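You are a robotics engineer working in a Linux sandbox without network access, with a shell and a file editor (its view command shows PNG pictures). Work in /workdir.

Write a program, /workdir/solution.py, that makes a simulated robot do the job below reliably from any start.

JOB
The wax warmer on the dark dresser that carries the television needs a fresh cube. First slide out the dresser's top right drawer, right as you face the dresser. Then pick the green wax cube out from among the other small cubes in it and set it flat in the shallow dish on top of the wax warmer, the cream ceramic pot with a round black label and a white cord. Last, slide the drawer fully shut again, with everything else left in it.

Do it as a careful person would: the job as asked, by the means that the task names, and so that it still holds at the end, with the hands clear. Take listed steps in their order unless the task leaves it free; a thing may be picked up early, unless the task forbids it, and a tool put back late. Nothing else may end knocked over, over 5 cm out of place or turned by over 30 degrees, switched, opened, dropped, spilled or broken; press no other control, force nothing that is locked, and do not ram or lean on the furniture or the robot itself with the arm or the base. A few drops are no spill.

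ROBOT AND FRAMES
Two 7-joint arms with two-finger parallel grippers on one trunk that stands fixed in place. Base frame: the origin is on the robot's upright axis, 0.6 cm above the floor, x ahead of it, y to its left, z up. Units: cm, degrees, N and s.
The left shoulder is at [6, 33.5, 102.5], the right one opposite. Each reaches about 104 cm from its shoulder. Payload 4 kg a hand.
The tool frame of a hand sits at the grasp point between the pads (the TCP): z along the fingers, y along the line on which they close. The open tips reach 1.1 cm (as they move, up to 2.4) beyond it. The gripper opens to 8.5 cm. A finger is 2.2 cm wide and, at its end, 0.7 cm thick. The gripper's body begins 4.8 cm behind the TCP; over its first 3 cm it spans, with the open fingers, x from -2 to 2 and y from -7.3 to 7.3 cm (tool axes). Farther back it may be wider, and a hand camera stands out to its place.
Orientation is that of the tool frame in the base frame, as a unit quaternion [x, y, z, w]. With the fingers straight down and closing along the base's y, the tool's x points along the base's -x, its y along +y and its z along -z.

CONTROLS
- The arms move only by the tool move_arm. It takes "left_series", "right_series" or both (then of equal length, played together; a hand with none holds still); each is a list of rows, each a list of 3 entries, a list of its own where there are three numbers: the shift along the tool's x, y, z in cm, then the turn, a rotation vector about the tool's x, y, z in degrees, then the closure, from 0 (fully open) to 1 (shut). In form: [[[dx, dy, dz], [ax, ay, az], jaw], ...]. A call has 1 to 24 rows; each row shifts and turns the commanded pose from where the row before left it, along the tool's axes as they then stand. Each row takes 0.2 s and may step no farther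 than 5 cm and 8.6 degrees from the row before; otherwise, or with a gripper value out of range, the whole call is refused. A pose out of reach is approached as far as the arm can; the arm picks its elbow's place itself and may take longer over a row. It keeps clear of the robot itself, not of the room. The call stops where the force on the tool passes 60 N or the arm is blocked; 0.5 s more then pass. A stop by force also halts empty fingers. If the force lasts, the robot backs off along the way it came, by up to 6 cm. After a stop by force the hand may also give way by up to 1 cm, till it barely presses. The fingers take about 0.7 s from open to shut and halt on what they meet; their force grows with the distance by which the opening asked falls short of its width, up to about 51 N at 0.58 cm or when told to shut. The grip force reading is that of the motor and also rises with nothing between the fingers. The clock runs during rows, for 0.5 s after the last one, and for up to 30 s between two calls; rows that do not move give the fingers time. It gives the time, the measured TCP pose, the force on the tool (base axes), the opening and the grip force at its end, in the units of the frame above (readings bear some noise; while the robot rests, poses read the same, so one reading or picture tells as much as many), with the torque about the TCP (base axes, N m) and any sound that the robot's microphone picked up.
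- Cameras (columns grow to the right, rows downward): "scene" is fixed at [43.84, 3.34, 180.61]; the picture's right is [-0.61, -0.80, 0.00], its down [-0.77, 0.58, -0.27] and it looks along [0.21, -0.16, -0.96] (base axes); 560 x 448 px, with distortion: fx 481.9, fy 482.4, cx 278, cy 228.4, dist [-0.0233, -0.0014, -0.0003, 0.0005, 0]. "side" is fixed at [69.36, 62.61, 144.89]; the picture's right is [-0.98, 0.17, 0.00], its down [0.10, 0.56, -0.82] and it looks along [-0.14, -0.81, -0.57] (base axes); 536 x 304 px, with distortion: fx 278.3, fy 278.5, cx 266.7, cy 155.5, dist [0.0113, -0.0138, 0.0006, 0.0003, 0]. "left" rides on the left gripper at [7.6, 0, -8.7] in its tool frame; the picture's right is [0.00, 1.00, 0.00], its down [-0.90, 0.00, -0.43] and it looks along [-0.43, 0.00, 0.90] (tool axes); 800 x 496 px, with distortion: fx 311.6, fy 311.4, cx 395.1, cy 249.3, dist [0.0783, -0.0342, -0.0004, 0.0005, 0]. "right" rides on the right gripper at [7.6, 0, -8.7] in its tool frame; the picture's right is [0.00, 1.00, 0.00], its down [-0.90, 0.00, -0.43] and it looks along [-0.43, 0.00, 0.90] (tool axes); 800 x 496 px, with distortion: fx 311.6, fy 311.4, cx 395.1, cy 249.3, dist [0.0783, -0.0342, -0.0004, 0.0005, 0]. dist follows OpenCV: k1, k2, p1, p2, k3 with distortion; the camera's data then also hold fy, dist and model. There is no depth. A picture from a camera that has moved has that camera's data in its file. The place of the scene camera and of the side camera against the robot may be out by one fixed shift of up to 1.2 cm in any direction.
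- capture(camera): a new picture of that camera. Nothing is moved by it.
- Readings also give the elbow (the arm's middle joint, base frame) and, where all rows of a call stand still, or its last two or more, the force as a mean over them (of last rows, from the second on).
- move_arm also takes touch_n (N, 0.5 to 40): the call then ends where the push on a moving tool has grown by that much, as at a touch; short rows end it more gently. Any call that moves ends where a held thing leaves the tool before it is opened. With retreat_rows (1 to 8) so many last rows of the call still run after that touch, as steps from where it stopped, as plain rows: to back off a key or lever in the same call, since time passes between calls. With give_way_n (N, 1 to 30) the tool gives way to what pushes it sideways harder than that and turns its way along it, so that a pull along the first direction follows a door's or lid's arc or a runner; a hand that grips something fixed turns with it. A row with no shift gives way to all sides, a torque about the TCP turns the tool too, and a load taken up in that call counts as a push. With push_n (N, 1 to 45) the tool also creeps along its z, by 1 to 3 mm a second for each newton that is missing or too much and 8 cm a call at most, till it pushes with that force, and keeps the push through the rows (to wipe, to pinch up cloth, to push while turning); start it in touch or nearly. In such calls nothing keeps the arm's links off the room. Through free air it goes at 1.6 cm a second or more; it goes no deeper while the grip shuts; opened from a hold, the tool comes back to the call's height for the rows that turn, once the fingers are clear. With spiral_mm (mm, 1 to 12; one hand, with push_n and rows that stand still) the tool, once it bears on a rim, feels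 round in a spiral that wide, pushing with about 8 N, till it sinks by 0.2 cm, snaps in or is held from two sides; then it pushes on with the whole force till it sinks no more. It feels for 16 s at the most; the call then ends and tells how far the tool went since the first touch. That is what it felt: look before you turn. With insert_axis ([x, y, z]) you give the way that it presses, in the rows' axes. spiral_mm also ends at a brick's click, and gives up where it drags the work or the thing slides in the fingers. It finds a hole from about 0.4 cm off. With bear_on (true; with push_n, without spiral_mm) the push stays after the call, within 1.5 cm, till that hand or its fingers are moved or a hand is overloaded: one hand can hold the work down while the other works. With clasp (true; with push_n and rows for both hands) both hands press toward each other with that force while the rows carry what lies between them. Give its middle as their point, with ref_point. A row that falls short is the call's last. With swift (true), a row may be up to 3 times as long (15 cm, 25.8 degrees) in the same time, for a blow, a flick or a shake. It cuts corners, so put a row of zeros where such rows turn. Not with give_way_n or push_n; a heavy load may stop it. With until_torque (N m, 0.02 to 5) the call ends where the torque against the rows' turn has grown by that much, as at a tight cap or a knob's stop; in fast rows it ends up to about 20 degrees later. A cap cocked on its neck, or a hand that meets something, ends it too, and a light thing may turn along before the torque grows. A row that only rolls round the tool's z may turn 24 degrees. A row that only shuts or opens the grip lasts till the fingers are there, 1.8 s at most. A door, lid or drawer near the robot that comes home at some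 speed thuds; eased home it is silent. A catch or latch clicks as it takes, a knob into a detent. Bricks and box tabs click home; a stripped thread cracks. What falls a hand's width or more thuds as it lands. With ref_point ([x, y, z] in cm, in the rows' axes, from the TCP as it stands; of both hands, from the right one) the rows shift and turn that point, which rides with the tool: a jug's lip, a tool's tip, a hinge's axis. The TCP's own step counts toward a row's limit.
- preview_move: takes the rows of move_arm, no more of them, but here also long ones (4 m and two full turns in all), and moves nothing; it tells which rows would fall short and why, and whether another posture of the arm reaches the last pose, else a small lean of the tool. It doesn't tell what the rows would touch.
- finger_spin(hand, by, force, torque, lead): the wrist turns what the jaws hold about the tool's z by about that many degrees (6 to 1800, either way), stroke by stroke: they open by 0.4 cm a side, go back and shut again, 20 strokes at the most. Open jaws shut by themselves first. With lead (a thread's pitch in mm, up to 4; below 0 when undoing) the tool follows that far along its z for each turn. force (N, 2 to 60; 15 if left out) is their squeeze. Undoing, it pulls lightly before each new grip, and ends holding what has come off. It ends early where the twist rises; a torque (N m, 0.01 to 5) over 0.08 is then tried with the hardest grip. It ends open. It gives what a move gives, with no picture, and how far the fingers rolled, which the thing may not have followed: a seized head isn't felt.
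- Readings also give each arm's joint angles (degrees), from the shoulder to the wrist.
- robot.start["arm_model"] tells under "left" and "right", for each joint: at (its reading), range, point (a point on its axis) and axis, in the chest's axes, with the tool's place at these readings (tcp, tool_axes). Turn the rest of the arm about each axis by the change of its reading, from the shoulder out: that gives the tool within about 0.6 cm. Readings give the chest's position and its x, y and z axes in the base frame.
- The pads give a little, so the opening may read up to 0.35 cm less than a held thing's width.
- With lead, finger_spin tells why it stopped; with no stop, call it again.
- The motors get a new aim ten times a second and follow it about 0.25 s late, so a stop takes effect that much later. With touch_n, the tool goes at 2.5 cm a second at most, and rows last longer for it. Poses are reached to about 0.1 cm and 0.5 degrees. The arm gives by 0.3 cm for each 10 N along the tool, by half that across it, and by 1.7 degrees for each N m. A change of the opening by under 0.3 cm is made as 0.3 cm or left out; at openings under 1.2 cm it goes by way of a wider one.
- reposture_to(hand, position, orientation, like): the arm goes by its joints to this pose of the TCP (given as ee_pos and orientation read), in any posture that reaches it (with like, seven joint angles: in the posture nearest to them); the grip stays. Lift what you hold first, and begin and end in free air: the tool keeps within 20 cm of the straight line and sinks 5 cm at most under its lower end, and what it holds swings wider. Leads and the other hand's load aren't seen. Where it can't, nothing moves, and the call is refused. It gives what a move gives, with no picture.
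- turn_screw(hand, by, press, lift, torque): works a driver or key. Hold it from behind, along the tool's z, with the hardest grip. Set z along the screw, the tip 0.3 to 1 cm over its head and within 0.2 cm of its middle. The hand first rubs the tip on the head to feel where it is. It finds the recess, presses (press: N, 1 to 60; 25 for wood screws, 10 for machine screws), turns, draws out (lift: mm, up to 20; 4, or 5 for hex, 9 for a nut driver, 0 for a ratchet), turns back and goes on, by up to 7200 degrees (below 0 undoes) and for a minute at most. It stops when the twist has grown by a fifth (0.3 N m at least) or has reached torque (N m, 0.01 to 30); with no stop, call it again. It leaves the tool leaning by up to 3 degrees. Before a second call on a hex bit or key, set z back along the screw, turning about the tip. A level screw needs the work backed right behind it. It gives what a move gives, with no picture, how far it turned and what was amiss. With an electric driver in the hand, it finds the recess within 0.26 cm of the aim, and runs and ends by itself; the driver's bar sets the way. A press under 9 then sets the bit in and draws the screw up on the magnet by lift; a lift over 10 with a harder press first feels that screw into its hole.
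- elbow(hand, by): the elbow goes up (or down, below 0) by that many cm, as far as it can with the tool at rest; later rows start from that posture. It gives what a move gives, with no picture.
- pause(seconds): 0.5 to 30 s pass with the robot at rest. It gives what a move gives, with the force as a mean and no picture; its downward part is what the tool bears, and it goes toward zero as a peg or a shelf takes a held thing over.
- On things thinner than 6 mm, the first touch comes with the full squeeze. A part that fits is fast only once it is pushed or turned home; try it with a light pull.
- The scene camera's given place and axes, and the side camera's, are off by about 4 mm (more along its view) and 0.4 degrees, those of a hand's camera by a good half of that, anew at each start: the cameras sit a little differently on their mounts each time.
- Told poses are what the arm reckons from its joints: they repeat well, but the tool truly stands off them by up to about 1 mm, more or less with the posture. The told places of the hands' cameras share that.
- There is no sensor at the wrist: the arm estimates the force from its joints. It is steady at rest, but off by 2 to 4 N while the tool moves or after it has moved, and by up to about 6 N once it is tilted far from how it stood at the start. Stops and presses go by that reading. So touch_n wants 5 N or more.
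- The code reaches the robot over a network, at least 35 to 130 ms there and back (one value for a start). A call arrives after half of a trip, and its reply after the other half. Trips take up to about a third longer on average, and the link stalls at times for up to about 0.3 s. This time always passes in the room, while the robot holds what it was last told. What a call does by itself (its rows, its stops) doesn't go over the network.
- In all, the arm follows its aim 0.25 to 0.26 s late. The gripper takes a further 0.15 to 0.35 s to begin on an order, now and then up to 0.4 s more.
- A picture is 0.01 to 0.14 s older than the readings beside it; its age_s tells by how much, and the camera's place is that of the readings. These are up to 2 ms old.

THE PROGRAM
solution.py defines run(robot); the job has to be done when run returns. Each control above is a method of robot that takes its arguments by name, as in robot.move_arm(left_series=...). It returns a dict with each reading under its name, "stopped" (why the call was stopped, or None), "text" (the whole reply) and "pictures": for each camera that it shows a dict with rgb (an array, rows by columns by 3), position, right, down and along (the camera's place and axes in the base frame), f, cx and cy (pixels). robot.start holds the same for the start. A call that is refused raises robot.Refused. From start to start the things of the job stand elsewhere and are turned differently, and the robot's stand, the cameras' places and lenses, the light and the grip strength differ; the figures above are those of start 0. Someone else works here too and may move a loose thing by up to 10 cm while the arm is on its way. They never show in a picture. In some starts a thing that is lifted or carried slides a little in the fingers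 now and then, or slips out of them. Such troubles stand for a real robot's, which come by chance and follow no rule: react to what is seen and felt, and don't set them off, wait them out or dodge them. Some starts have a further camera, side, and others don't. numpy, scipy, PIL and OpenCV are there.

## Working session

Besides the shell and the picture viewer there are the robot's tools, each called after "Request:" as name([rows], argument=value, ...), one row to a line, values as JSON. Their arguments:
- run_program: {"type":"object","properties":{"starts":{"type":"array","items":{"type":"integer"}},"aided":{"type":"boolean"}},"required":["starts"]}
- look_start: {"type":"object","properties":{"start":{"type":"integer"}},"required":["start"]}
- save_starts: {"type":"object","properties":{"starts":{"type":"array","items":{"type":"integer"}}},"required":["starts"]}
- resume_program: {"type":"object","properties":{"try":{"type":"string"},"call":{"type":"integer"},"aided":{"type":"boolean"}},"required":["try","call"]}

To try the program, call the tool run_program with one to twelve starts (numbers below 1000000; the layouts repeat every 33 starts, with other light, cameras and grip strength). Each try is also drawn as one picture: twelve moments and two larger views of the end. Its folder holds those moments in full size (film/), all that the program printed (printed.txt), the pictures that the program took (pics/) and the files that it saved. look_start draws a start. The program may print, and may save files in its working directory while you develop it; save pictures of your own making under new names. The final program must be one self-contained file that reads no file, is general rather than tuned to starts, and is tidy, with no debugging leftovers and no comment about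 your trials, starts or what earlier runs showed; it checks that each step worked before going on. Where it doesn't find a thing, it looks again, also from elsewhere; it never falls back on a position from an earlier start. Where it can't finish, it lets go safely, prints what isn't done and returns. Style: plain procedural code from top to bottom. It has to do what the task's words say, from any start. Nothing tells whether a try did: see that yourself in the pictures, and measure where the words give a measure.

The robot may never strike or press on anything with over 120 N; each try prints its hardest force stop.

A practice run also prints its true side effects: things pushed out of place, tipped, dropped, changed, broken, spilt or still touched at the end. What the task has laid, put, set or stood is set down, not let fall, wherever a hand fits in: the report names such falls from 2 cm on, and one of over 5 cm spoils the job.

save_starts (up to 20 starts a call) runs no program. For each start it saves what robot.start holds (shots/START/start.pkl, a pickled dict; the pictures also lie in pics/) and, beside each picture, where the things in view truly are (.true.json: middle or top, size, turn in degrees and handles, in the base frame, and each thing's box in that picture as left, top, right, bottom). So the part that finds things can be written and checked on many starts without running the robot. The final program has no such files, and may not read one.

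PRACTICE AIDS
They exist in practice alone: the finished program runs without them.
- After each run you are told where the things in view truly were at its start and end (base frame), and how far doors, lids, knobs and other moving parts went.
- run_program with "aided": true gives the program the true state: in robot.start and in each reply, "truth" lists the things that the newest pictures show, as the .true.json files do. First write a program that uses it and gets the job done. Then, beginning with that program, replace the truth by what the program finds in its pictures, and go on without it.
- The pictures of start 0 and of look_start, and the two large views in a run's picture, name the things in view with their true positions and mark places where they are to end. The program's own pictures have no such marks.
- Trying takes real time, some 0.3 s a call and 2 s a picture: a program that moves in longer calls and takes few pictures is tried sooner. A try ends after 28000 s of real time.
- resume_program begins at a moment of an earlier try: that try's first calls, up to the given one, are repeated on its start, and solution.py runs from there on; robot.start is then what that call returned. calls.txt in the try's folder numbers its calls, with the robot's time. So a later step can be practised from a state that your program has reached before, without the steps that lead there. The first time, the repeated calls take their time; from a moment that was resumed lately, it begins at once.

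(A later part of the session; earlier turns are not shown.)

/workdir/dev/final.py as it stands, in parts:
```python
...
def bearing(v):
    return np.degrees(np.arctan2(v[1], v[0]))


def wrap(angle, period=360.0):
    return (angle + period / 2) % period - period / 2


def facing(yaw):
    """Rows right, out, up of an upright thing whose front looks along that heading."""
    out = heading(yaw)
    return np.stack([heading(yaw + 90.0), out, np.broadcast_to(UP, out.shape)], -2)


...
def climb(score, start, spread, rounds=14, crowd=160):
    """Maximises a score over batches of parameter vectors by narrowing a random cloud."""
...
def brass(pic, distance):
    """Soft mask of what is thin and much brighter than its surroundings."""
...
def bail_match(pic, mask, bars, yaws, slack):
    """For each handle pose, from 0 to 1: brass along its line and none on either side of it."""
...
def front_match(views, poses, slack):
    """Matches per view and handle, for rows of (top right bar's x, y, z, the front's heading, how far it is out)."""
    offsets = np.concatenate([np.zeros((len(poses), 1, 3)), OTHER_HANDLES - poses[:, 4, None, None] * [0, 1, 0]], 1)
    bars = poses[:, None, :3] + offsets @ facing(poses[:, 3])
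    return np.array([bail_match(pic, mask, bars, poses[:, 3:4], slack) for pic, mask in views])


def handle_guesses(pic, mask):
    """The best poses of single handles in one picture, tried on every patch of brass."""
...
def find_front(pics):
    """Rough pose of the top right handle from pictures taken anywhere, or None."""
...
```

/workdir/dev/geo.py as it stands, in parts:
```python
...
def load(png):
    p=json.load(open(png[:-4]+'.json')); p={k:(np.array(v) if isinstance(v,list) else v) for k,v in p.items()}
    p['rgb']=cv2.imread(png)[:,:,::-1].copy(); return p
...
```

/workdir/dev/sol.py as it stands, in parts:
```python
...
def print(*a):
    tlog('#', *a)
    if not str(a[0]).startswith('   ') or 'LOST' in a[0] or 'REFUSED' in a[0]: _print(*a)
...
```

```bash
cd /workdir/dev; sed -n 420,860p final.py
```

```text
    needed = min(4.0, swing_gap(room, hand, [start, start]) - 0.7, swing_gap(room, hand, [end, end]) - 0.7)
    for stops in chain([[]], detours(room, hand, start, end)):
        if swing_gap(room, hand, [start, *stops, end]) > needed:
            yield [start, *stops, end]


# ---------------------------------------------------------------- moving the arms

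FULL_OPENING = 8.5
CAMERA_PLACE = np.array([7.6, 0.0, -8.7])
VIEW_TILT = 14.0    # what is looked at lies this far from the fingers' direction, so that it shows above them


def tcp(hand):
    return np.array(readings[hand + "_ee_pos"], float)


def tool_axes(hand):
    return Rotation.from_quat(readings[hand + "_orientation"]).as_matrix()


def joint_angles(hand):
    return np.array(readings[hand + "_joint angles"], float)


def closure(hand):
    return float(np.clip(1 - openings[hand] / FULL_OPENING, 0, 1))


def play(robot, hand, rows, **options):
    """Plays rows in as few calls as it takes. Returns why they were stopped, or None."""
    for first in range(0, len(rows), 24):
        readings.update(robot.move_arm(**{hand + "_series": rows[first:first + 24]}, **options))
        if readings["stopped"]:
            return readings["stopped"]
    return None


def glide(robot, hand, *poses, step=3.0, asked=None, **options):
    """Moves the tool in straight lines through the poses. Returns why it was stopped, or None.

    A loaded arm lags behind its aim, so the way then has to begin at the pose that was last asked for.
    """
    poses = (asked or (tcp(hand), tool_axes(hand)),) + poses
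    rows = []
    for start, end in zip(poses, poses[1:]):
        steps = poses_between(start, end, step, 7.0)
        for (position, axes), (next_position, next_axes) in zip(steps, steps[1:]):
            spin = Rotation.from_matrix(axes.T @ next_axes).as_rotvec(degrees=True)
            rows.append([((next_position - position) @ axes).tolist(), spin.tolist(), closure(hand)])
    return play(robot, hand, rows, **options)


def move(robot, hand, *poses, step=3.0):
    """A glide through free air, which has to arrive."""
    stopped = glide(robot, hand, *poses, step=step)
    if stopped or np.linalg.norm(tcp(hand) - poses[-1][0]) > 2.0:
        raise Trouble("the " + hand + " hand didn't get where it should: " + str(stopped or "out of reach"))


def swing(robot, room, hand, pose, joints):
    """Takes the arm to a pose and posture, in joint steps short enough to keep to a clear route. Returns whether it could."""
    for attempt in range(6):
        route = next(islice(routes(room, hand, joint_angles(hand), joints), attempt // 2, None), None)
        if route is None:
            break
        stride = 45 if attempt % 2 else 70
        stops = [q for a, b in zip(route, route[1:]) for q in np.linspace(a, b, 2 + int(np.abs(b - a).max() / stride))[1:]]
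        try:
            for q in stops:
                position, axes = pose if q is stops[-1] else arm_at(hand, q)[1:]
                readings.update(robot.reposture_to(hand=hand, position=position.tolist(), like=q.tolist(),
                                                   orientation=Rotation.from_matrix(axes).as_quat().tolist()))
                if readings["stopped"]:
                    raise Trouble("the " + hand + " arm was stopped on its way: " + str(readings["stopped"]))
            return True
        except robot.Refused:
            continue
    return False


def swing_to_any(robot, room, hand, poses, clearance):
    """Takes the arm to whichever of the poses comes easiest to it. Returns whether it could."""
    here, options = joint_angles(hand), []
    for pose, wrist_sign in product(poses, (1, -1)):
        cost, joints = posture(room, hand, [pose], [wrist_sign])
        if cost < np.inf and swing_gap(room, hand, [joints, joints]) > clearance:
            options.append((cost + np.abs(joints - here).sum() / 200, pose, joints))
    options.sort(key=lambda option: option[0])
    return any(swing(robot, room, hand, pose, joints) for _, pose, joints in options[:5])


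def set_opening(robot, hand, opening):
    openings[hand] = opening
    play(robot, hand, [[[0, 0, 0], [0, 0, 0], closure(hand)]])
    return readings[hand + "_grip_width"]


def look(robot, hand):
    """A picture from that hand's camera; "hidden" marks the pixels that its own fingers may cover."""
    reply = robot.capture(camera=hand)
    return with_fingers(reply["pictures"][hand], tcp(hand), tool_axes(hand), readings[hand + "_grip_width"])


def with_fingers(pic, position, axes, opening):
    hidden = np.zeros(pic["rgb"].shape[:2], np.uint8)
    half, reach = opening / 2, 2.4 - 1.3 * (opening / FULL_OPENING) ** 2
    for side in (1, -1):
        for part in (((-1.2, 1.2), (half, half + 1.1), (-3.0, reach)), ((-1.5, 1.5), (half, half + 3.5), (-5.0, reach - 4))):
            pixels, _ = project(pic, position + box_surface(*part) * [1, side, 1] @ axes.T)
            cv2.fillConvexPoly(hidden, cv2.convexHull(pixels.astype(np.int32)), 1)
    hidden[[0, -1]] = hidden[:, [0, -1]] = 1
    return dict(pic, hidden=cv2.dilate(hidden, disc(13)).astype(np.float32))


def view_pose(eye, target, camera_side):
    """The tool pose that puts the hand's camera at eye, looking at target."""
    axes = aim(target - eye, camera_side) @ turn("y", VIEW_TILT)
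    return eye - axes @ CAMERA_PLACE, axes


def look_from(robot, room, hand, eye, target):
    """A picture of target from eye, at any roll about the line of sight, or None if the arm can't get there."""
    across = aim(target - eye, room["axes"][0] + UP / 100)
    poses = [view_pose(eye, target, across @ heading(roll)) for roll in range(0, 360, 30)]
    return look(robot, hand) if swing_to_any(robot, room, hand, poses, 3.0) else None


def park(robot, room, hand):
    """Takes an idle arm back to its own side of the robot. Wherever it stays, the other arm keeps clear of it."""
    for place in REST_PLACES[hand]:
        if swing_to_any(robot, room, hand, [(place, aim(-UP, heading(yaw))) for yaw in range(0, 360, 45)], 5.0):
            return


# ---------------------------------------------------------------- the green cube and what lies around it

CORNERS = np.array([(x, y, z) for x in (-1, 1) for y in (-1, 1) for z in (-1, 1)], float)
BEVEL = 0.3
OUTLINE_WAYS = heading(np.arange(0, 360, 10.0))[:, :2]
MAP_CELL, MAP_CORNER = 0.2, np.array([-32.0, -8.0])


def green_patches(pic):
    """The pixels of each strongly green patch; the model car in its case is too pale to count."""
    rgb = cv2.GaussianBlur(pic["rgb"].astype(np.float32), (0, 0), 0.7)
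    green = (rgb[..., 1] - rgb[..., [0, 2]].max(2)) / (rgb[..., 1] + 10)
    count, labels, stats, _ = cv2.connectedComponentsWithStats((green > 0.19).astype(np.uint8))
    patches = [np.argwhere(labels == i)[:, ::-1] for i in range(1, count) if stats[i, 4] >= 30]
    return [patch for patch in patches if np.median(green[patch[:, 1], patch[:, 0]]) > 0.26]


def green_mask(pic, margin):
    mask = np.zeros(pic["rgb"].shape[:2], np.float32)
    for patch in green_patches(pic):
        mask[patch[:, 1], patch[:, 0]] = 1
    return cv2.dilate(mask, disc(margin))


def patch_at(pic, patches, point, within):
    """The patch of a cube's size that shows nearest to the point and within that many cm of it, or None."""
    pixel, scale = project(pic, point)
    near = [(np.linalg.norm(patch.mean(0) - pixel) / scale, i) for i, patch in enumerate(patches)
            if 1.2 < np.sqrt(len(patch)) / scale < 4.6]
    return patches[min(near)[1]] if near and min(near)[0] < within else None


def spot_cube(room, pics):
    """Rough middle of a cube-sized green thing that two of the pictures show in the drawer or on the dresser."""
    seen = [(pic, green_patches(pic)) for pic in pics]
    sights = [(pic["position"], rays(pic, patch.mean(0))) for pic, patches in seen for patch in patches]
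    best, most = None, 0.0
    for (a, ray_a), (b, ray_b) in combinations(sights, 2):
        if np.linalg.norm(a - b) < 3 or ray_a @ ray_b > 0.995:
            continue
        along = np.linalg.lstsq(np.c_[ray_a, -ray_b], b - a, rcond=None)[0]
        point = (a + along[0] * ray_a + b + along[1] * ray_b) / 2
        right, out, up = in_drawer_axes(room, point)
        hits = [(pic, patch_at(pic, patches, point, 1.2)) for pic, patches in seen]
        areas = [len(patch) / project(pic, point)[1] ** 2 for pic, patch in hits if patch is not None]
        in_drawer = abs(right) < 34 and -15 < out < room["out"] - 4 and FLOOR_HEIGHT - 2 < up < 13
        on_top = -60 < right < 40 and -35 < out < 2 and 18 < up < 40
        if len(areas) >= 2 and sum(areas) > most and (in_drawer or on_top):
            best, most = point, sum(areas)
    return best


def whole_patches(pics, point):
    """(Picture, patch) wherever the cube shows near that point with no finger before it."""
    seen = [(pic, patch_at(pic, green_patches(pic), point, 2.0)) for pic in pics]
    return [(pic, patch) for pic, patch in seen if patch is not None and sample(pic["hidden"], patch).mean() < 0.02]


def outline_misses(pic, patch, centre, yaw, size):
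    """By how many cm a bevelled box's outline stands out beyond the patch, all the way round.

    A shift of the whole outline counts less than a wrong shape, since the camera's place is less sure.
    """
    corners, scale = project(pic, centre + (CORNERS * (size / 2 - BEVEL)) @ turn("z", yaw).T)
    model = (corners @ OUTLINE_WAYS.T).max(0) + BEVEL * scale.mean()
    misses = (model - (patch @ OUTLINE_WAYS.T).max(0) - 1.0) / scale.mean()
    return misses - 0.7 * OUTLINE_WAYS @ (2 * misses @ OUTLINE_WAYS / len(misses))


def fit_cube(room, pics, rough):
    """The cube near that point, lying flat or upright on a narrow face; None unless two pictures show it so."""
    seen = whole_patches(pics, rough)
    if len(seen) < 2:
        return None

    def size(p, upright):
        return p[[4, 5, 4] if upright else [4, 4, 5]]

    def misses(p, upright):
        return np.concatenate([outline_misses(*view, p[:3], p[3], size(p, upright)) for view in seen]
                              + [[0.6 * (p[4] - 2.6), 1.5 * (p[5] - 0.69 * p[4])]])

    fits = [(least_squares(misses, np.r_[rough, yaw, 2.6, 1.8], args=(upright,), loss="soft_l1", f_scale=0.08,
                           x_scale=[1, 1, 1, 20, 1, 1], max_nfev=25), upright)
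            for upright, yaws in ((False, (0, 30, 60)), (True, (0, 45, 90, 135))) for yaw in yaws]
    fit, upright = min(fits, key=lambda f: f[0].cost * (1.2 if f[1] else 1.0))
    if not 2.0 < fit.x[4] < 3.4 or np.median(np.abs(fit.fun)) > 0.2:
        return None
    centre, edges = fit.x[:3], size(fit.x, upright)
    for level in (FLOOR_HEIGHT, TOP_HEIGHT):
        centre = centre + to_level([pic for pic, _ in seen], centre, room["origin"][2] + level + edges[2] / 2, 1.5)
    return {"centre": centre, "yaw": fit.x[3], "size": edges, "upright": upright}


def refit_cube(pic, cube):
    """How far the cube lies from where it was thought to, level, and its further turn; None if it isn't near there."""
    seen = whole_patches([pic], cube["centre"])
    if not seen:
        return None
    fit = least_squares(lambda p: outline_misses(*seen[0], cube["centre"] + [p[0], p[1], 0], cube["yaw"] + p[2], cube["size"]),
                        np.zeros(3), x_scale=[1, 1, 20])
    return np.r_[fit.x[:2], 0.0], fit.x[2]


def covered_floor(room, pic):
    """Map of the drawer's floor: where this picture shows neither wood, in light or in shade, nor the green cube."""
    right, out = np.meshgrid(np.arange(MAP_CORNER[0], 32, MAP_CELL), np.arange(MAP_CORNER[1], room["out"] - 6, MAP_CELL))
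    pixels, _ = project(pic, room["origin"] + np.stack([right, out, np.full_like(out, FLOOR_HEIGHT)], -1) @ room["axes"])
    rgb = cv2.GaussianBlur(pic["rgb"].astype(np.float32), (0, 0), 1.2)
    red, green, blue = (np.log(sample(rgb[..., i], pixels) + 12) for i in range(3))
    tint = np.stack([(red - green) / 0.085, (blue - green) / 0.21], -1)
    visible = sample(pic["hidden"], pixels, outside=1.0) < 0.5
    likely = visible & (out > 2) & (tint[..., 1] < -1)
    if likely.sum() < 2000:
        return np.ones_like(visible)
    light, used = np.stack([np.ones_like(green), green], -1), likely
    for _ in range(4):
        off = tint - light @ np.linalg.lstsq(light[used], tint[used], rcond=None)[0]
        used = likely & (np.linalg.norm(off, axis=2) < np.percentile(np.linalg.norm(off[likely], axis=1), 70))
    # The front wall's shade has a tint of its own.
    shade = out[:, 0] > room["out"] - 8.6
    off[shade] -= median_filter(off[shade], size=(1, int(9 / MAP_CELL), 1))
    washed_out_orange = (red > np.log(260)) & (off[..., 0] > 0.38)
    odd = visible & ((np.linalg.norm(off, axis=2) > 1) | washed_out_orange) & (sample(green_mask(pic, 9), pixels) < 0.5)
    # Wood shows through the clear cases, so gaps between greyish places are filled.
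    greyish = cv2.morphologyEx((odd & (off[..., 0] < 0)).astype(np.uint8), cv2.MORPH_CLOSE, disc(2.6 / MAP_CELL))
    return odd | ~visible | (greyish > 0)


def map_things(room, pics):
    """Maps of the distance (below 0 inside) to any thing on the drawer's floor but the cube, and to the bigger ones."""
    things = np.all([covered_floor(room, pic) for pic in pics], 0).astype(np.uint8)
    things = cv2.morphologyEx(things, cv2.MORPH_OPEN, disc(0.9 / MAP_CELL))
    big = np.zeros_like(things)
    for outline in cv2.findContours(things, cv2.RETR_EXTERNAL, cv2.CHAIN_APPROX_SIMPLE)[0]:
        if cv2.contourArea(cv2.convexHull(outline)) * MAP_CELL ** 2 > 24:
            cv2.fillPoly(big, [outline], 1)
    return [MAP_CELL * (cv2.distanceTransform(1 - m, cv2.DIST_L2, 5) - cv2.distanceTransform(m, cv2.DIST_L2, 5))
            for m in (things, big)]


def map_cells(room, points):
    return (in_drawer_axes(room, points)[:, :2] - MAP_CORNER) / MAP_CELL


# ---------------------------------------------------------------- the wax warmer

# Its shape in its own (right, out, up) axes, from the middle of the dish's floor.
DISH_OVER_TOP, DISH_HALF = 12.1, 4.8
LABEL_MIDDLE, LABEL_RADIUS = np.array([0.0, 5.3, -6.5]), 3.75
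LABEL_SPOKES = heading(np.arange(0, 360, 15.0))[:, [0, 2, 1]]
DISH_POINTS = np.array([(x, y, 1.0) for x in np.linspace(-4.4, 4.4, 7) for y in np.linspace(-4.4, 4.4, 7)])
RIM_POINTS = np.array([turn("z", side) @ [1.0, along, 1.8] for side in (0, 90, 180, 270) for along in np.linspace(-0.85, 0.85, 8)])
WARMER = np.array([[(-7, 6), (-6, 6), (-12, -1)], [(6, 11), (-1.5, 1.5), (-12, -1)],                    # pot and handle
                   [(-5.7, 5.7), (4.8, 5.7), (-1, 1.8)], [(-5.7, 5.7), (-5.7, -4.8), (-1, 1.8)],        # the dish's rim
                   [(4.8, 5.7), (-5.7, 5.7), (-1, 1.8)], [(-5.7, -4.8), (-5.7, 5.7), (-1, 1.8)]])


def warmer_pixels(pic, poses, points):
    """Where points of the warmer show, for rows of (the dish's x, y, z, the label's heading)."""
    return project(pic, poses[:, None, :3] + points @ facing(poses[:, 3]))[0]


def contrast(bright, dark, full):
    return np.nan_to_num(np.clip((bright - dark) / (bright + dark + 20) / full, 0, 1))


def label_match(pic, level, poses, slack):
    """From 0 to 1: a dark disc with cream all round it, under a bright dish."""
    cream, label, dish = (sample(level, warmer_pixels(pic, poses, points), outside=np.nan)
                          for points in (LABEL_MIDDLE + (LABEL_RADIUS + slack) * LABEL_SPOKES,
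                                         LABEL_MIDDLE + (LABEL_RADIUS - slack) * LABEL_SPOKES, DISH_POINTS[::4]))
    return contrast(cream, label, 0.3).mean(1) * contrast(dish, label.mean(1, keepdims=True), 0.2).mean(1)


def find_warmer(room, pics):
    """Pose of the warmer anywhere on this half of the dresser, if two of the pictures show its label; else None."""
    views = [(pic, grey(pic)) for pic in pics]
    places = np.array([spot(room, right, out, TOP_HEIGHT + DISH_OVER_TOP)
                       for right in np.arange(-30, 42, 0.8) for out in np.arange(-30, -3, 0.8)])
    grid = np.vstack([np.c_[places, np.full(len(places), bearing(room["axes"][1]) + yaw)] for yaw in range(-45, 46, 15)])
    pose = grid[sum(label_match(*view, grid, 0.8) for view in views).argmax()]
    for slack, spread in ((0.7, 1.0), (0.3, 0.4)):
        pose, _ = climb(lambda p: sum(label_match(*view, p, slack) for view in views), pose, spread * np.array([1, 1, 1, 8]))
    if sum(label_match(*view, pose[None], 0.6)[0] > 0.65 for view in views) < 2:
        return None
    label = pose[:3] + LABEL_MIDDLE @ facing(pose[3])
    return pose + np.r_[to_level(pics, label, places[0, 2] + LABEL_MIDDLE[2], 2.5), 0.0]


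def dish_shows(pic, warmer):
    """Whether the dish's cream floor and rim fit the place where it was seen about as well as any place around."""
    level = np.where(pic["hidden"] + green_mask(pic, 9) > 0, np.nan, grey(pic))
    shifts = np.array([(x, y, 0, 0) for x in np.arange(-11, 11.1, 0.5) for y in np.arange(-11, 11.1, 0.5)])
    rim, beside, floor = (sample(level, warmer_pixels(pic, warmer + shifts, points), outside=np.nan)
                          for points in (RIM_POINTS * [5.2, 5.2, 1], RIM_POINTS * [6.6, 6.6, 1], DISH_POINTS))
    dark_share = (floor < 0.5 * np.nanpercentile(level, 97)).sum(1) / (np.isfinite(floor).sum(1) + 1)
    scores = contrast(rim, beside, 0.15).mean(1) - dark_share
    return scores[np.linalg.norm(shifts, axis=1) < 1.1].max() > max(0.2, 0.68 * scores.max())


def lies_in_dish(cube, warmer):
    right, out, up = facing(warmer[3]) @ (cube["centre"] - warmer[:3])
    return not cube["upright"] and max(abs(right), abs(out)) < DISH_HALF - 1.2 and abs(up - cube["size"][2] / 2) < 2.5


# ---------------------------------------------------------------- planning the cube's way

LEANS = range(-40, 41, 5)
PAD_PLAY = 0.75     # between each pad and the cube while the fingers are lowered round it
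HOVER = 5.0


def grip_pose(foot, height, yaw, lean):
    """The tool pose for a cube that high on that foot point: the camera on the side of yaw, leaning about the closing line."""
    axes = aim(-UP, heading(yaw)) @ turn("y", lean)
    tip = foot + UP * max(height - 1.3, 0.35 + FINGER_HALF_WIDTH * abs(np.sin(np.radians(lean))))
    return tip - FINGER_REACH * axes[:, 2], axes


def tightness(room, poses, opening, floor):
    """Cost of the tightest place on straight lines through the poses; floor is a level that the finger ends may touch."""
    gap, fingers = np.inf, finger_points(opening)
    for start, end in zip(poses, poses[1:]):
        for position, axes in poses_between(start, end, 5.0, 25.0):
            points = position + HAND_POINTS @ axes.T
            gap = min(gap, room_gap(room, points), box_gap(BODY, points) - 2,
                      room_gap(room, position + fingers @ axes.T, above=floor + 1.2) + 1)
            if gap < 0.7:
                return np.inf
    return max(0.0, 3 - gap) ** 2


def crowding(room, maps, pose, opening):
    """Cost of the hand's low parts coming down on the other things in the drawer."""
    points = pose[0] + np.vstack([finger_points(opening), HAND_POINTS]) @ pose[1].T
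    heights = in_drawer_axes(room, points)[:, 2] - FLOOR_HEIGHT
    gaps = [sample(distances, map_cells(room, points[heights < top]), outside=5.0).min(initial=5.0)
            for distances, top in zip(maps, (2.5, 5.2))]
    return 7 * max(0.0, 0.9 - min(gaps)) ** 1.5


def grip_choices(cube):
    """(Cost, turn against the cube's faces, lean, shift along its faces, whether it can be laid flat so), cheapest first."""
    choices = []
    for angle, lean, shift in product(range(0, 360, 15), LEANS, (0.0, 0.6, -0.6)):
        askew = abs(wrap(angle, 90))
        # An upright cube can only be turned flat when the pads hold its narrow sides.
        turns_flat = cube["upright"] and abs(wrap(angle - 90, 180)) < 20
        cost = (6 + askew / 15 if askew else 0) + (lean / 30) ** 2 + 2 * abs(shift) + 16 * (cube["upright"] and not turns_flat)
        if not (shift and (askew or cube["upright"])):
            choices.append((cost, angle, lean, shift, turns_flat))
    return sorted(choices)


def grip_way(room, cube, maps, angle, lean, shift):
    """(Cost, opening, poses from the grip up into free air) for one way to take the cube."""
    yaw = cube["yaw"] + angle
    foot = cube["centre"] - UP * cube["size"][2] / 2 + shift * heading(yaw)
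    opening = np.abs(heading(angle + 90.0)) @ (cube["size"] - 2 * BEVEL) + 2 * BEVEL + 2 * PAD_PLAY
    pose = grip_pose(foot, cube["size"][2], yaw, lean)
    low = [pose, shifted(pose, HOVER * UP)]
    cost = tightness(room, low, opening, foot[2])
    if cost == np.inf:
        return cost, opening, low
    in_drawer = in_drawer_axes(room, foot)[2] < TOP_HEIGHT - 8
    exits = [shifted(pose, (25 if in_drawer else 12) * UP + out * room["axes"][1]) for out in (0, 5, -4, 10, 15)]
    costs = [tightness(room, [low[1], way_out], opening, foot[2]) / 2 + 0.05 * i for i, way_out in enumerate(exits)]
    cost += min(costs) + (crowding(room, maps, pose, opening) if in_drawer else 0)
    return cost, opening, low + [exits[np.argmin(costs)]]


def dish_landings(room, hand, warmer, lean):
    """(Cost, yaw, poses from before the warmer down into its dish) for each turn of the hand that can do that."""
    found = []
    for yaw, left in product(range(0, 360, 20), (7, 0)):
        pose = grip_pose(warmer[:3], 0.0, yaw, lean)
        way = [shifted(pose, np.array([-left, 16, 4.6]) @ room["axes"]), shifted(pose, 4.2 * UP), pose]
        cost = posture(room, hand, way)[0] + (0 if left else 0.7)
        cost += tightness(room, way[::-1], 4.0, warmer[2]) if cost < np.inf else 0
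        if cost < np.inf:
            found.append((cost, yaw, way))
    return found


def free_place(room, cube, maps):
    """The cube as it would lie flat on the roomiest part of the drawer's floor on the warmer's side."""
    size = np.sort(cube["size"])[::-1]
    places = np.array([spot(room, right, out, FLOOR_HEIGHT + size[2] / 2) for right in range(6, 25) for out in range(8, 17)])
    centre = places[sample(maps[0], map_cells(room, places)).argmax()]
    return {"centre": centre, "yaw": bearing(room["axes"][0]), "size": size, "upright": False}


def floor_landings(room, hand, place, maps, lean):
    """The same for a free place on the drawer's floor."""
    found = []
    for angle in range(0, 360, 30):
        cost, _, way = grip_way(room, dict(place, yaw=place["yaw"] + angle), maps, 0, lean, 0.0)
        cost += posture(room, hand, way)[0] if cost < np.inf else 0
        if cost < np.inf:
            found.append((cost, place["yaw"] + angle, way[::-1]))
    return found


def turning_way(room, start, end, yaws, leans):
    """Poses that lead from one pose to another over the drawer, rising early and turning evenly."""
```

```bash
cd /workdir/dev; sed -n 860,1265p final.py
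```

```text
    """Poses that lead from one pose to another over the drawer, rising early and turning evenly."""
    tip, end_tip = (position + FINGER_REACH * axes[:, 2] for position, axes in (start, end))
    way = []
    for share in (0.25, 0.5, 0.75):
        axes = grip_pose(tip, 0.0, *(a + share * (b - a) for a, b in (yaws, leans)))[1]
        point = tip + (end_tip - tip) * [share, share, share ** 0.7]
        point += room["axes"][1] * np.clip(11 - in_drawer_axes(room, point)[1], 0, 5)
        way.append((point - FINGER_REACH * axes[:, 2], axes))
    return way


def plan_carry(room, hand, cube, maps, warmer, failed_grips, place=None):
    """That hand's cheapest way to carry the cube to the dish, or else to a given place; infinitely dear if there is none."""
    ends, best = {}, {"cost": np.inf}
    for cost, angle, lean, shift, turns_flat in grip_choices(cube):
        if cost >= best["cost"]:
            break
        room_cost, opening, way = grip_way(room, cube, maps, angle, lean, shift)
        cost += room_cost + 6 * sum(np.linalg.norm(way[0][0] - position) < 1.5 and np.trace(way[0][1].T @ axes) > 2.9
                                    for position, axes in failed_grips)
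        reach = posture(room, hand, way)[0] if cost < best["cost"] else np.inf
        if cost + reach >= best["cost"]:
            continue
        yaw, options = cube["yaw"] + angle, []
        for end_lean in [other for other in LEANS if abs(other - lean) >= 60] if turns_flat else [lean]:
            if end_lean not in ends:
                ends[end_lean] = (floor_landings(room, hand, place, maps, end_lean) if place
                                  else dish_landings(room, hand, warmer, end_lean))
            tilt = 90 - abs(end_lean - lean) if turns_flat else 0
            options += [(end_cost + tilt / 10 + abs(change) / 120, change, end_lean, landing)
                        for end_cost, end_yaw, landing in ends[end_lean]
                        for change in wrap(end_yaw - yaw) + np.array([0, -360, 360]) if abs(change) < 230]
        if cube["upright"] and not turns_flat:      # then it is at least set down facing another way
            options = [option for option in options if abs(wrap(option[1], 180)) > 55]
        for end_cost, change, end_lean, landing in sorted(options, key=lambda option: option[0])[:10]:
            if cost + reach + end_cost >= best["cost"]:
                break
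            carry = turning_way(room, way[-1], landing[0], (yaw, yaw + change), (lean, end_lean)) + landing
            whole, joints = posture(room, hand, way[-1:] + way + carry)
            total = cost + end_cost + whole
            total += tightness(room, way[-1:] + carry[:-2], 4.0, -np.inf) if total < best["cost"] else 0
            if total < best["cost"]:
                best = {"cost": total, "hand": hand, "joints": joints, "opening": opening,
                        "way": way, "carry": carry, "to_dish": place is None}
    return best


# ---------------------------------------------------------------- sliding the drawer

BAR_OPENING = 3.4
FULLY_OUT = 29.0
# Places of the hand from the bar (towards the camera's side, out, up) and how steeply it points there.
HANDLE_LOOKS = ((-16, 17, 12, 35), (-2, 16, 8, 30), (-3, 8, 3, 30))
BEFORE_BAR, ABOVE_BAR, AT_BAR = (0, 4.3, 2.5, 30), (-3, 5, 12, 35), (0, 0, 0, 30)
# Places where the bar is taken and where it is pulled. The hooked grip bears the upper finger down behind the bar.
PLAIN_GRIP, HOOKED_GRIP = (AT_BAR, AT_BAR), ((0, -0.5, -0.4, 40), (0, -0.5, -1.6, 40))


def handle_pose(room, hold, place, out):
    """The tool pose at that place from the bar when the drawer is that far out. The fingers close above and below it."""
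    aside, away, up, pitch = place
    fingers = -np.cos(np.radians(pitch)) * room["axes"][1] - np.sin(np.radians(pitch)) * UP
    axes = aim(fingers, hold["side"] * room["axes"][0]) @ turn("y", hold["slant"])
    return spot(room, hold["side"] * aside, out + away, up) - 0.5 * axes[:, 2], axes


def handle_run(room, hold):
    """The poses that the hand goes through from the first look at the handle to leaving it, fully out."""
    return ([handle_pose(room, hold, place, room["out"]) for place in HANDLE_LOOKS]
            + [handle_pose(room, hold, AT_BAR, out) for out in (0.0, FULLY_OUT / 2, FULLY_OUT)]
            + [handle_pose(room, hold, place, FULLY_OUT) for place in (BEFORE_BAR, ABOVE_BAR)])


def choose_hold(room):
    """The hand, and its turn about the bar, that can best work the drawer all the way."""
    options = []
    for hand, side, slant in product(OTHER_HAND, (1, -1), (0, 20, -20, 35, -35)):
        hold = {"hand": hand, "side": side, "slant": slant}
        poses = handle_run(room, hold)
        cost, joints = posture(room, hand, poses)
        if min(box_gap(BODY, position + HAND_POINTS @ axes.T) for position, axes in poses) > 2:
            options.append((cost + abs(slant) / 7, dict(hold, joints=joints)))
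    cost, hold = min(options, key=lambda option: option[0], default=(np.inf, None))
    if cost == np.inf:
        raise Trouble("neither hand reaches the drawer's handle")
    return hold


def search_front(robot):
    """Rough pose of the top right handle; where the first pictures don't show it, the hands turn to look about."""
    pics = [robot.start["pictures"][hand] for hand in OTHER_HAND]
    front = find_front(pics)
    for hand, (yaw, tilt) in product(OTHER_HAND, ((0, 25), (35, 15), (-35, 15), (0, -15))):
        if front is not None:
            break
        start = tcp(hand), tool_axes(hand)
        glide(robot, hand, (start[0], turn("z", yaw) @ turn("y", -tilt) @ start[1]))
        front = find_front(pics + [look(robot, hand)])
        glide(robot, hand, start)
    if front is None:
        raise Trouble("the dresser's top right drawer is not to be seen")
    return front


def go_before_handle(robot, room, hold, place):
    if not swing(robot, room, hold["hand"], handle_pose(room, hold, place, room["out"]), hold["joints"]):
        raise Trouble("there is no clear way to the drawer's handle")


def inspect_front(robot, room, hold, places):
    """The handle's exact pose from pictures taken at those places, or None."""
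    pics = []
    for place in places:
        move(robot, hold["hand"], handle_pose(room, hold, place, room["out"]))
        pics.append(look(robot, hold["hand"]))
    return fit_front(pics, np.r_[spot(room, 0, room["out"], 0), bearing(room["axes"][1]), room["out"]])


def measure_drawer(robot, room, hand):
    """Takes how far the drawer is out from a picture of its handle, if that shows it."""
    pic = look(robot, hand)
    outs = np.arange(-1.0, FULLY_OUT + 2, 0.1)
    places = np.stack(np.meshgrid(np.arange(-1.2, 1.3, 0.4), outs, (-0.4, 0.0, 0.4), indexing="ij"), -1)
    mask = brass(pic, np.linalg.norm(spot(room, 0, room["out"], 0) - pic["position"]))
    matches = bail_match(pic, mask, room["origin"] + places @ room["axes"], bearing(room["axes"][1]), 0.5).mean(2).max(0)
    if matches.max() > 0.35:
        set_drawer(room, np.median(outs[matches > 0.9 * matches.max()]))


def ease_drawer(robot, room, hold, place, end, press):
    """With the handle held, eases the drawer to that end and takes the load off. Returns whether it met a stop there."""
    hand, way = hold["hand"], np.sign(end - FULLY_OUT / 2)
    here, near, beyond = (handle_pose(room, hold, place, out) for out in
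                          (room["out"], end - way * min(2.0, way * (end - room["out"])), end + 3.9 * way))
    stopped = (glide(robot, hand, here, near, step=1.2)
               or glide(robot, hand, beyond, asked=near, step=0.25, touch_n=press))
    resisted = stopped or -way * room["axes"][1] @ readings[hand + "_force"] > 10
    out = room["out"] + (tcp(hand) - here[0]) @ room["axes"][1]
    set_drawer(room, np.clip(out, 0, FULLY_OUT))
    if not stopped:
        glide(robot, hand, (tcp(hand), beyond[1]), asked=beyond, step=1.0)
    return bool(resisted) and way * (end - out) < 0.7 and readings[hand + "_grip_width"] > 0.8


def slide_drawer(robot, room, hold, grip, end, press):
    """Takes the handle, slides the drawer towards that end and lets go. Returns whether it met a stop there."""
    hand = hold["hand"]
    openings[hand] = BAR_OPENING
    move(robot, hand, handle_pose(room, hold, BEFORE_BAR, room["out"]))
    met = glide(robot, hand, handle_pose(room, hold, grip[0], room["out"]), step=0.5, touch_n=15)
    held = not met and 0.8 < set_opening(robot, hand, 0.0) < 1.8
    at_stop = held and ease_drawer(robot, room, hold, grip[1], end, press)
    set_opening(robot, hand, BAR_OPENING)
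    glide(robot, hand, handle_pose(room, hold, BEFORE_BAR, room["out"]), step=2.0)
    move(robot, hand, handle_pose(room, hold, ABOVE_BAR, room["out"]))
    set_opening(robot, hand, FULL_OPENING)
    return at_stop


def find_drawer(robot):
    """The room about the drawer as seen from near by, and the hold for its handle; that hand ends before the handle."""
    room = build_room(search_front(robot))
    hold = choose_hold(room)
    go_before_handle(robot, room, hold, HANDLE_LOOKS[0])
    for places in (HANDLE_LOOKS, ((-8, 12, 14, 35), (-8, 20, 6, 25), (-5, 11, 4, 30))):
        front = inspect_front(robot, room, hold, places)
        if front is not None:
            return build_room(front), hold
    raise Trouble("the drawer's handle doesn't show where it seemed to be")


def open_drawer(robot, room, hold):
    """Slides the drawer out, and notes in the hold the posture in which the arm left the handle."""
    for grip, short in ((PLAIN_GRIP, 2.5), (HOOKED_GRIP, 2.5), (HOOKED_GRIP, 5.0), (PLAIN_GRIP, 5.0)):
        slide_drawer(robot, room, hold, grip, FULLY_OUT, 12)
        hold["joints"] = joint_angles(hold["hand"])
        measure_drawer(robot, room, hold["hand"])
        if room["out"] > FULLY_OUT - short:
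            return
    raise Trouble("the drawer doesn't come out")


def leave_drawer(robot, room):
    """Lifts any hand that is still in the drawer out of it."""
    for hand in OTHER_HAND:
        right, out, up = in_drawer_axes(room, tcp(hand))
        inside = abs(right) < 35 and out < room["out"] - 3 and up < 16
        if inside and glide(robot, hand, (tcp(hand) + (18 - up) * UP, tool_axes(hand)), step=1.2, touch_n=10):
            raise Trouble("the " + hand + " hand doesn't get out of the drawer")


def shut_drawer(robot, room, hold):
    hand = hold["hand"]
    set_opening(robot, hand, FULL_OPENING)
    go_before_handle(robot, room, hold, ABOVE_BAR)
    measure_drawer(robot, room, hand)
    for press, proud in ((15, 0.5), (27, 1.0), (40, 1.0)):
        at_stop = slide_drawer(robot, room, hold, PLAIN_GRIP, 0.0, press)
        front = inspect_front(robot, room, hold, HANDLE_LOOKS[::-1])
        if at_stop and (front is None or front[4] < proud):
            return
        measure_drawer(robot, room, hand)
    raise Trouble("the drawer doesn't go fully home")


# ---------------------------------------------------------------- moving the cube

# Places for the camera and what it looks at, in drawer axes.
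DRAWER_VIEWS = (((26, 14, 35), (21, 12, -7)), ((9, 14, 35), (13, 12, -7)))
TOP_VIEWS = (((36, 12, 52), (30, -10, 30)), ((22, 16, 50), (24, -10, 28)),
             ((8, 14, 48), (8, -10, 25)), ((28, 2, 58), (22, -10, 25)))
MORE_DRAWER_VIEWS = (((18, 8, 36), (18, 18, -7)), ((20, 22, 32), (18, -2, -7)), ((4, 22, 32), (0, -2, -7)),
                     ((-4, 12, 36), (-18, 12, -7)), ((-14, 18, 34), (-22, 8, -7)))
NOT_GRIPPED, SLIPPED, NO_DISH = "the cube wasn't gripped", "the cube slipped out", "the dish wasn't reached"


def views_at(room, views):
    return [(spot(room, *eye), spot(room, *target)) for eye, target in views]


def views_of(room, point):
    """Places to look from at a cube near that point."""
    right, out, up = in_drawer_axes(room, point)
    out, up = (out + np.clip(13 - out, -8, 12), 32) if up < TOP_HEIGHT - 8 else (out + 8, max(up + 21, 52))
    return [(spot(room, right + a, out + b, up), point) for a, b in ((7, 0), (-7, 1), (0, -4), (0, 6))]


def pictures(robot, room, hand, views):
    """Yields the growing list of pictures as the hand goes to each of the views that it can reach."""
    pics = []
    set_opening(robot, hand, FULL_OPENING)
    for eye, target in views:
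        pic = look_from(robot, room, hand, eye, target)
        if pic is not None:
            pics.append(pic)
            if len(pics) >= 2:
                yield pics


def locate_warmer(robot, room, hand):
    for pics in pictures(robot, room, hand, views_at(room, TOP_VIEWS)):
        warmer = find_warmer(room, pics[-3:])
        if warmer is not None:
            room["solids"]["warmer"] = warmer[:3], facing(warmer[3]), WARMER
            return warmer
    raise Trouble("the wax warmer is not to be seen")


def locate_cube(robot, room, hand, views):
    """The green cube and the pictures that show it. The search begins with those views and goes on all over."""
    for pics in pictures(robot, room, hand, views + views_at(room, DRAWER_VIEWS + MORE_DRAWER_VIEWS + TOP_VIEWS)):
        rough = spot_cube(room, pics)
        if rough is None:
            continue
        cube = fit_cube(room, pics[-2:], rough)
        if cube is not None:
            return cube, pics[-3:]
        for near_pics in pictures(robot, room, hand, views_of(room, rough)):
            nearer = spot_cube(room, near_pics)
            cube = None if nearer is None else fit_cube(room, near_pics, nearer)
            if cube is not None:
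                return cube, near_pics
        pics.clear()
    raise Trouble("the green cube is not to be seen")


def holds_cube(hand):
    return 1.2 < readings[hand + "_grip_width"] < 4.5


def feel_down(robot, hand, pose):
    """Lowers the tool gently to a little below the pose. Returns how far above it something was met, or None."""
    met = glide(robot, hand, shifted(pose, -2.5 * UP), step=0.33, touch_n=8)
    return tcp(hand)[2] - pose[0][2] if met else None


def rise(robot, hand, height):
    move(robot, hand, (tcp(hand) + height * UP, tool_axes(hand)), step=1.0)


def grip_cube(robot, hand, cube, plan):
    """From the hover pose, takes the cube where a last picture shows it. Returns the pose of the grip, or None."""
    change = refit_cube(look(robot, hand), cube)
    if change is None or np.linalg.norm(change[0]) > 1.5 or abs(change[1]) > 12:
        return None
    pose = plan["way"][0][0] + change[0], turn("z", change[1]) @ plan["way"][0][1]
    move(robot, hand, shifted(pose, 3.5 * UP))
    met = feel_down(robot, hand, pose)
    if met is not None and met > 0.5:
        return None
    if met is not None:
        rise(robot, hand, np.clip(0.1 - met, 0.3, 0.7))
    pic = look(robot, hand)
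    between = cube["centre"] + change[0] + UP * (tcp(hand)[2] - pose[0][2])
    if patch_at(pic, green_patches(pic), between, 1.2) is None:
        return None
    set_opening(robot, hand, 0.0)
    return pose if holds_cube(hand) else None


def let_go(robot, hand, opening):
    set_opening(robot, hand, opening)
    rise(robot, hand, HOVER)


def carry_cube(robot, room, cube, plan, warmer):
    """Takes the cube and sets it in the dish. Returns what went wrong, or None; the hand ends empty and in free air."""
    hand, way, (*carry, end) = plan["hand"], plan["way"], plan["carry"]
    set_opening(robot, hand, plan["opening"])
    if not swing(robot, room, hand, way[2], plan["joints"]):
        return NOT_GRIPPED
    gripped = None if glide(robot, hand, way[1], step=0.5, touch_n=12) else grip_cube(robot, hand, cube, plan)
    if gripped is None:
        set_opening(robot, hand, plan["opening"])
        if tcp(hand)[2] < way[1][0][2]:
            move(robot, hand, way[1], step=1.0)
        move(robot, hand, way[2])
        return NOT_GRIPPED

    path, passed = [shifted(gripped, HOVER * UP), way[2]] + carry, []
    for pose in path:
        if glide(robot, hand, pose, step=2.0) or not holds_cube(hand) or np.linalg.norm(tcp(hand) - pose[0]) > 1.5:
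            break
        passed.append(pose)
    in_place = len(passed) == len(path) and (not plan["to_dish"] or dish_shows(look(robot, hand), warmer))
    if in_place and feel_down(robot, hand, end) is not None and holds_cube(hand):
        let_go(robot, hand, readings[hand + "_grip_width"] + 2 * PAD_PLAY)
        move(robot, hand, path[-2])
        return None
    if not holds_cube(hand):
        for pose in path[len(passed):2] + passed[len(path) - 2:][::-1]:     # out of the drawer, or back from the landing
            move(robot, hand, pose)
        return SLIPPED
    for pose in passed[::-1]:
        glide(robot, hand, pose, step=2.0)
    feel_down(robot, hand, gripped)
    let_go(robot, hand, plan["opening"])
    move(robot, hand, way[2])
    return NO_DISH


def choose_plan(robot, room, hand, cube, maps, warmer, failed_grips):
    """That hand's plan. Where it is awkward, the other hand may do better, or the cube is first laid in a free place."""
    plan = plan_carry(room, hand, cube, maps, warmer, failed_grips)
    if plan["cost"] > 12:
        park(robot, room, hand)
        place = free_place(room, cube, maps)
        second_leg = 4 + plan_carry(room, hand, place, maps, warmer, [])["cost"]
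        plans = [plan, plan_carry(room, OTHER_HAND[hand], cube, maps, warmer, failed_grips)]
        for either in OTHER_HAND:
            first_leg = plan_carry(room, either, cube, maps, warmer, failed_grips, place)
            plans.append(dict(first_leg, cost=first_leg["cost"] + second_leg))
        plan = min(plans, key=lambda option: option["cost"])
    if plan["cost"] == np.inf:
        raise Trouble("the green cube can't be brought into the dish from where it lies")
    return plan


def fill_warmer(robot, room, hand):
    """Moves the cube until that hand's pictures show it lying flat in the dish, where it was set down."""
    set_down_at, failed_grips = None, []
    for tries_left in range(8, -1, -1):
        warmer = locate_warmer(robot, room, hand)
        cube, pics = locate_cube(robot, room, hand, [] if set_down_at is None else views_of(room, set_down_at))
        if set_down_at is not None and lies_in_dish(cube, warmer):
            return
        if not tries_left:
            raise Trouble("the cube doesn't come to lie flat in the dish")
        plan = choose_plan(robot, room, hand, cube, map_things(room, pics), warmer, failed_grips)
        failure = carry_cube(robot, room, cube, plan, warmer)
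        set_down_at = None if failure else plan["carry"][-1][0] - 1.5 * UP
        if failure:
            print("Looking again:", failure)
        if failure == NOT_GRIPPED:
            failed_grips.append(plan["way"][0])
        if plan["hand"] != hand:
            park(robot, room, plan["hand"])


# ---------------------------------------------------------------- the job

def run(robot):
    readings.update(robot.start)
    openings.update(left=FULL_OPENING, right=FULL_OPENING)
    try:
        room, hold = find_drawer(robot)
        open_drawer(robot, room, hold)
    except (Trouble, robot.Refused) as trouble:
        print("Not done: opening the drawer, moving the cube and shutting the drawer;", trouble)
        return

    hand = min(SHOULDERS, key=lambda side: np.linalg.norm(SHOULDERS[side] - spot(room, 28, -5, 30)))
    try:
        park(robot, room, OTHER_HAND[hand])
        fill_warmer(robot, room, hand)
        print("The green cube lies in the dish.")
    except (Trouble, robot.Refused) as trouble:
        print("Not done: setting the green cube in the dish;", trouble)

    try:
        leave_drawer(robot, room)
        park(robot, room, OTHER_HAND[hold["hand"]])
        shut_drawer(robot, room, hold)
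        print("The drawer is shut.")
    except (Trouble, robot.Refused) as trouble:
        print("Not done: shutting the drawer;", trouble)
```

```bash
cd /workdir/dev; cat final.sh; cat mk.sh; ls ../shots | tr '\n' ' '; ls ../shots/330 ../shots/330/pics; python3 -c "
import json,glob
f=glob.glob('../shots/330/pics/*left*.true.json')[0]
print(json.dumps(json.load(open(f)))[:2500])"
```

```text
cd /workdir/dev
cat p_head.py p_handle.py p_room.py p_arm.py p_move.py p_cube.py p_warm.py p_plan.py p_job.py | grep -v '#DBG' > final.py
python3 -m py_compile final.py && wc -l final.py && awk '{ if (length($0) > 120) print FNR": "$0 }' final.py
python3 -m pyflakes final.py 2>/dev/null
cd /workdir/dev
cat p_head.py p_handle.py p_room.py p_arm.py p_move.py p_cube.py p_warm.py p_plan.py p_job.py p_dbg.py > sol.py
0 1 10 11 12 13 14 15 16 17 18 19 2 20 21 22 23 24 25 3 330 331 332 333 334 335 336 337 338 339 340 341 342 343 344 345 346 347 348 349 4 5 6 7 8 9 ../shots/330:
pics
start.pkl

../shots/330/pics:
000_left.json
000_left.png
000_left.true.json
000_right.json
000_right.png
000_right.true.json
000_scene.json
000_scene.png
000_scene.true.json
000_side.json
000_side.png
000_side.true.json
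{"time_s": 0.0, "things": [{"name": "top right dresser drawer", "centre": [89.6, -13.7, 65.4], "handles": [[78.8, -1.1, 66.0]], "moves": "slides", "axis": [-0.65, 0.76, 0.0], "now": 3.83, "shut_open": [0.0, 28.9], "box": [146, 221, 428, 468]}, {"name": "wax cube", "centre": [69.4, -23.4, 59.8], "size": [2.6, 2.6, 1.8], "yaw": -100.0, "tilt": 0, "foot_top_z": [58.9, 60.7]}, {"name": "wax warmer dish", "top": [65.1, -32.4, 100.5], "size": [9.6, 9.6], "yaw": -128.0}, {"name": "wax warmer", "centre": [63.6, -34.3, 95.4], "size": [16.3, 11.4, 13.9], "yaw": -128.0, "tilt": 0, "foot_top_z": [88.4, 102.3], "box": [-25, 336, 138, 491]}, {"name": "wax warmer switch", "centre": [67.0, -26.7, 92.4], "handles": [[67.3, -26.2, 93.0]], "moves": "turns", "axis": [0.79, -0.61, 0.0], "pivot": [66.8, -26.9, 92.4], "now": -12.0, "shut_open": [-12.0, 12.0], "box": [116, 391, 127, 405]}, {"name": "television power button", "centre": [77.8, -33.5, 99.5], "handles": [[77.6, -33.6, 99.5]], "moves": "slides", "axis": [0.76, 0.65, 0.0], "now": -0.0, "shut_open": [0.0, 0.2]}, {"name": "jar candle", "centre": [75.4, -40.7, 93.8], "size": [10.3, 10.3, 10.8], "yaw": -140.0, "tilt": 0, "foot_top_z": [88.4, 99.3], "box": [-14, 476, 0, 493]}]}
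```

```bash
cd /workdir/dev; cat > t35.py <<'E'
import pickle, json, glob, sys, time
import numpy as np
from multiprocessing import Pool
import final as S
def one(n):
    st = pickle.load(open(f'../shots/{n}/start.pkl','rb'))
    tr=None
    for f in glob.glob(f'../shots/{n}/pics/*.true.json'):
        for t in json.load(open(f))['things']:
            if t['name']=='top right dresser drawer': tr=t
    t0=time.process_time()
    fr = S.find_front([st['pictures'][h] for h in ('left','right')])
    if fr is None: return f'{n} NONE'
    yaw=S.bearing(tr['axis'])
    d=S.facing(yaw)@(fr[:3]-np.array(tr['handles'][0]))
    return f"{n} d={np.round(d,1)} yaw {S.wrap(fr[3]-yaw):.1f} out {fr[4]:.1f} vs {tr['now']}  {time.process_time()-t0:.1f}s"
with Pool(4) as p:
    for r in p.map(one, range(330,350)): print(r)
E
OMP_NUM_THREADS=1 python3 t35.py
```

```text
330 d=[0.2 0.4 1. ] yaw -0.0 out 4.1 vs 3.83  0.6s
331 d=[0.4 0.3 0.9] yaw -0.0 out 5.5 vs 5.37  0.6s
332 d=[0.3 0.5 0.6] yaw -0.4 out 3.0 vs 2.82  0.5s
333 d=[0.5 0.9 1.5] yaw 0.0 out 0.0 vs 0.0  0.8s
334 d=[0.6 1.2 1.7] yaw -0.2 out 3.2 vs 2.67  0.5s
335 d=[0.9 0.1 0.9] yaw -0.3 out 0.1 vs 0.0  0.8s
336 d=[0.6 0.4 0.8] yaw -0.2 out 0.1 vs 0.0  0.5s
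337 d=[0.5 0.2 0.5] yaw 0.2 out 3.7 vs 3.54  0.6s
338 d=[ 0.7 -0.1  0. ] yaw -0.3 out 2.5 vs 2.56  0.5s
339 d=[0.3 0.4 0.4] yaw 0.5 out -0.2 vs 0.0  0.5s
340 d=[0.3 0.6 0.4] yaw 0.4 out -0.1 vs 0.0  0.5s
341 d=[0.8 0.3 1.3] yaw -0.5 out 4.8 vs 4.01  0.6s
342 d=[0.3 0.2 1.1] yaw -0.1 out 0.2 vs 0.0  0.6s
343 d=[0.2 0.5 0.9] yaw -0.1 out 0.2 vs 0.0  0.7s
344 d=[0.1 0.9 0.8] yaw -0.2 out 4.0 vs 3.81  0.8s
345 d=[0.6 0.2 0.6] yaw 0.3 out 0.1 vs 0.0  0.7s
346 NONE
347 d=[0.1 1.2 0.4] yaw 0.3 out 3.4 vs 3.56  0.6s
348 d=[0.2 0.4 0.5] yaw 0.4 out -0.0 vs 0.0  0.7s
349 d=[0.3 0.8 0.6] yaw -0.1 out -0.1 vs 0.0  0.8s
```

```bash
cd /workdir/dev; cat > t36.py <<'E'
import pickle, json, glob, sys, time, cv2
import numpy as np
import final as S
n=346
st = pickle.load(open(f'../shots/{n}/start.pkl','rb'))
for f in glob.glob(f'../shots/{n}/pics/*.true.json'):
    for t in json.load(open(f))['things']:
        if t['name']=='top right dresser drawer': tr=t
print(tr)
rows=[]
pics=[st['pictures'][h] for h in ('left','right')]
views=[(p,S.brass(p,65.)) for p in pics]
for p,m in views:
    rows.append(np.hstack([p['rgb'][...,::-1], np.repeat((m*255).astype(np.uint8)[...,None],3,2)]))
    for g in S.handle_guesses(p,m):
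        g,s=S.climb(lambda q: S.bail_match(p,m,q[:,:3],q[:,3],0.5),g,[1,1,2,6],10)
        print(np.round(g,1),round(s,2))
    print()
cv2.imwrite('/tmp/a.png',np.vstack(rows))
pose=np.r_[tr['handles'][0],S.bearing(tr['axis']),tr['now']]
pose,s=S.climb(lambda p: S.front_match(views,p,0.5).sum((0,2)),pose,[0.5,0.5,0.7,2,0.5])
print(pose,S.front_match(views,pose[None],0.5))
E
python3 t36.py
```

```text
{'name': 'top right dresser drawer', 'centre': [86.0, 0.8, 66.0], 'handles': [[73.8, 12.1, 66.6]], 'moves': 'slides', 'axis': [-0.73, 0.68, 0.0], 'now': 5.58, 'shut_open': [0.0, 28.9], 'box': [142, 185, 485, 452]}
[43.3 -9.5 73.4 56.8] 0.43
[ 72.5 -21.4  78.1 171.7] 0.41
[108.8 -12.   76.8 201. ] 0.29
[ 80.6 -52.6  70.6 205.5] 0.31
[ 69.7 -36.7  77.8 150.5] 0.46
[ 45.4 -30.8  72.8 135.5] 0.35
[ 45.4 -35.7  54.5  77.5] 0.41
[ 26.6 -44.9  55.   16.3] 0.26

[ 70.9 -20.   77.3 151.8] 0.4
[ 25.9 -59.6  70.6 155.8] 0.49
[ 40.3 -39.3  62.1  66.7] 0.4
[ 109.8  -15.8   74.4 -125.3] 0.5
[  88.3   -1.9   77.  -122.8] 0.37
[ 78.5 -27.9  50.5 225.8] 0.34
[ 49.9 -42.7  79.3  93.6] 0.38
[ 33.2 -43.3  69.4  25.1] 0.41

[ 73.06952725  11.85245977  67.52155518 137.10208375   5.59828484] [[[0.9170872  0.89153004 0.6026385  0.46652198 0.6788063  0.5709002 ]]

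 [[0.20853056 0.315835   0.14549175 0.         0.         0.        ]]]
```

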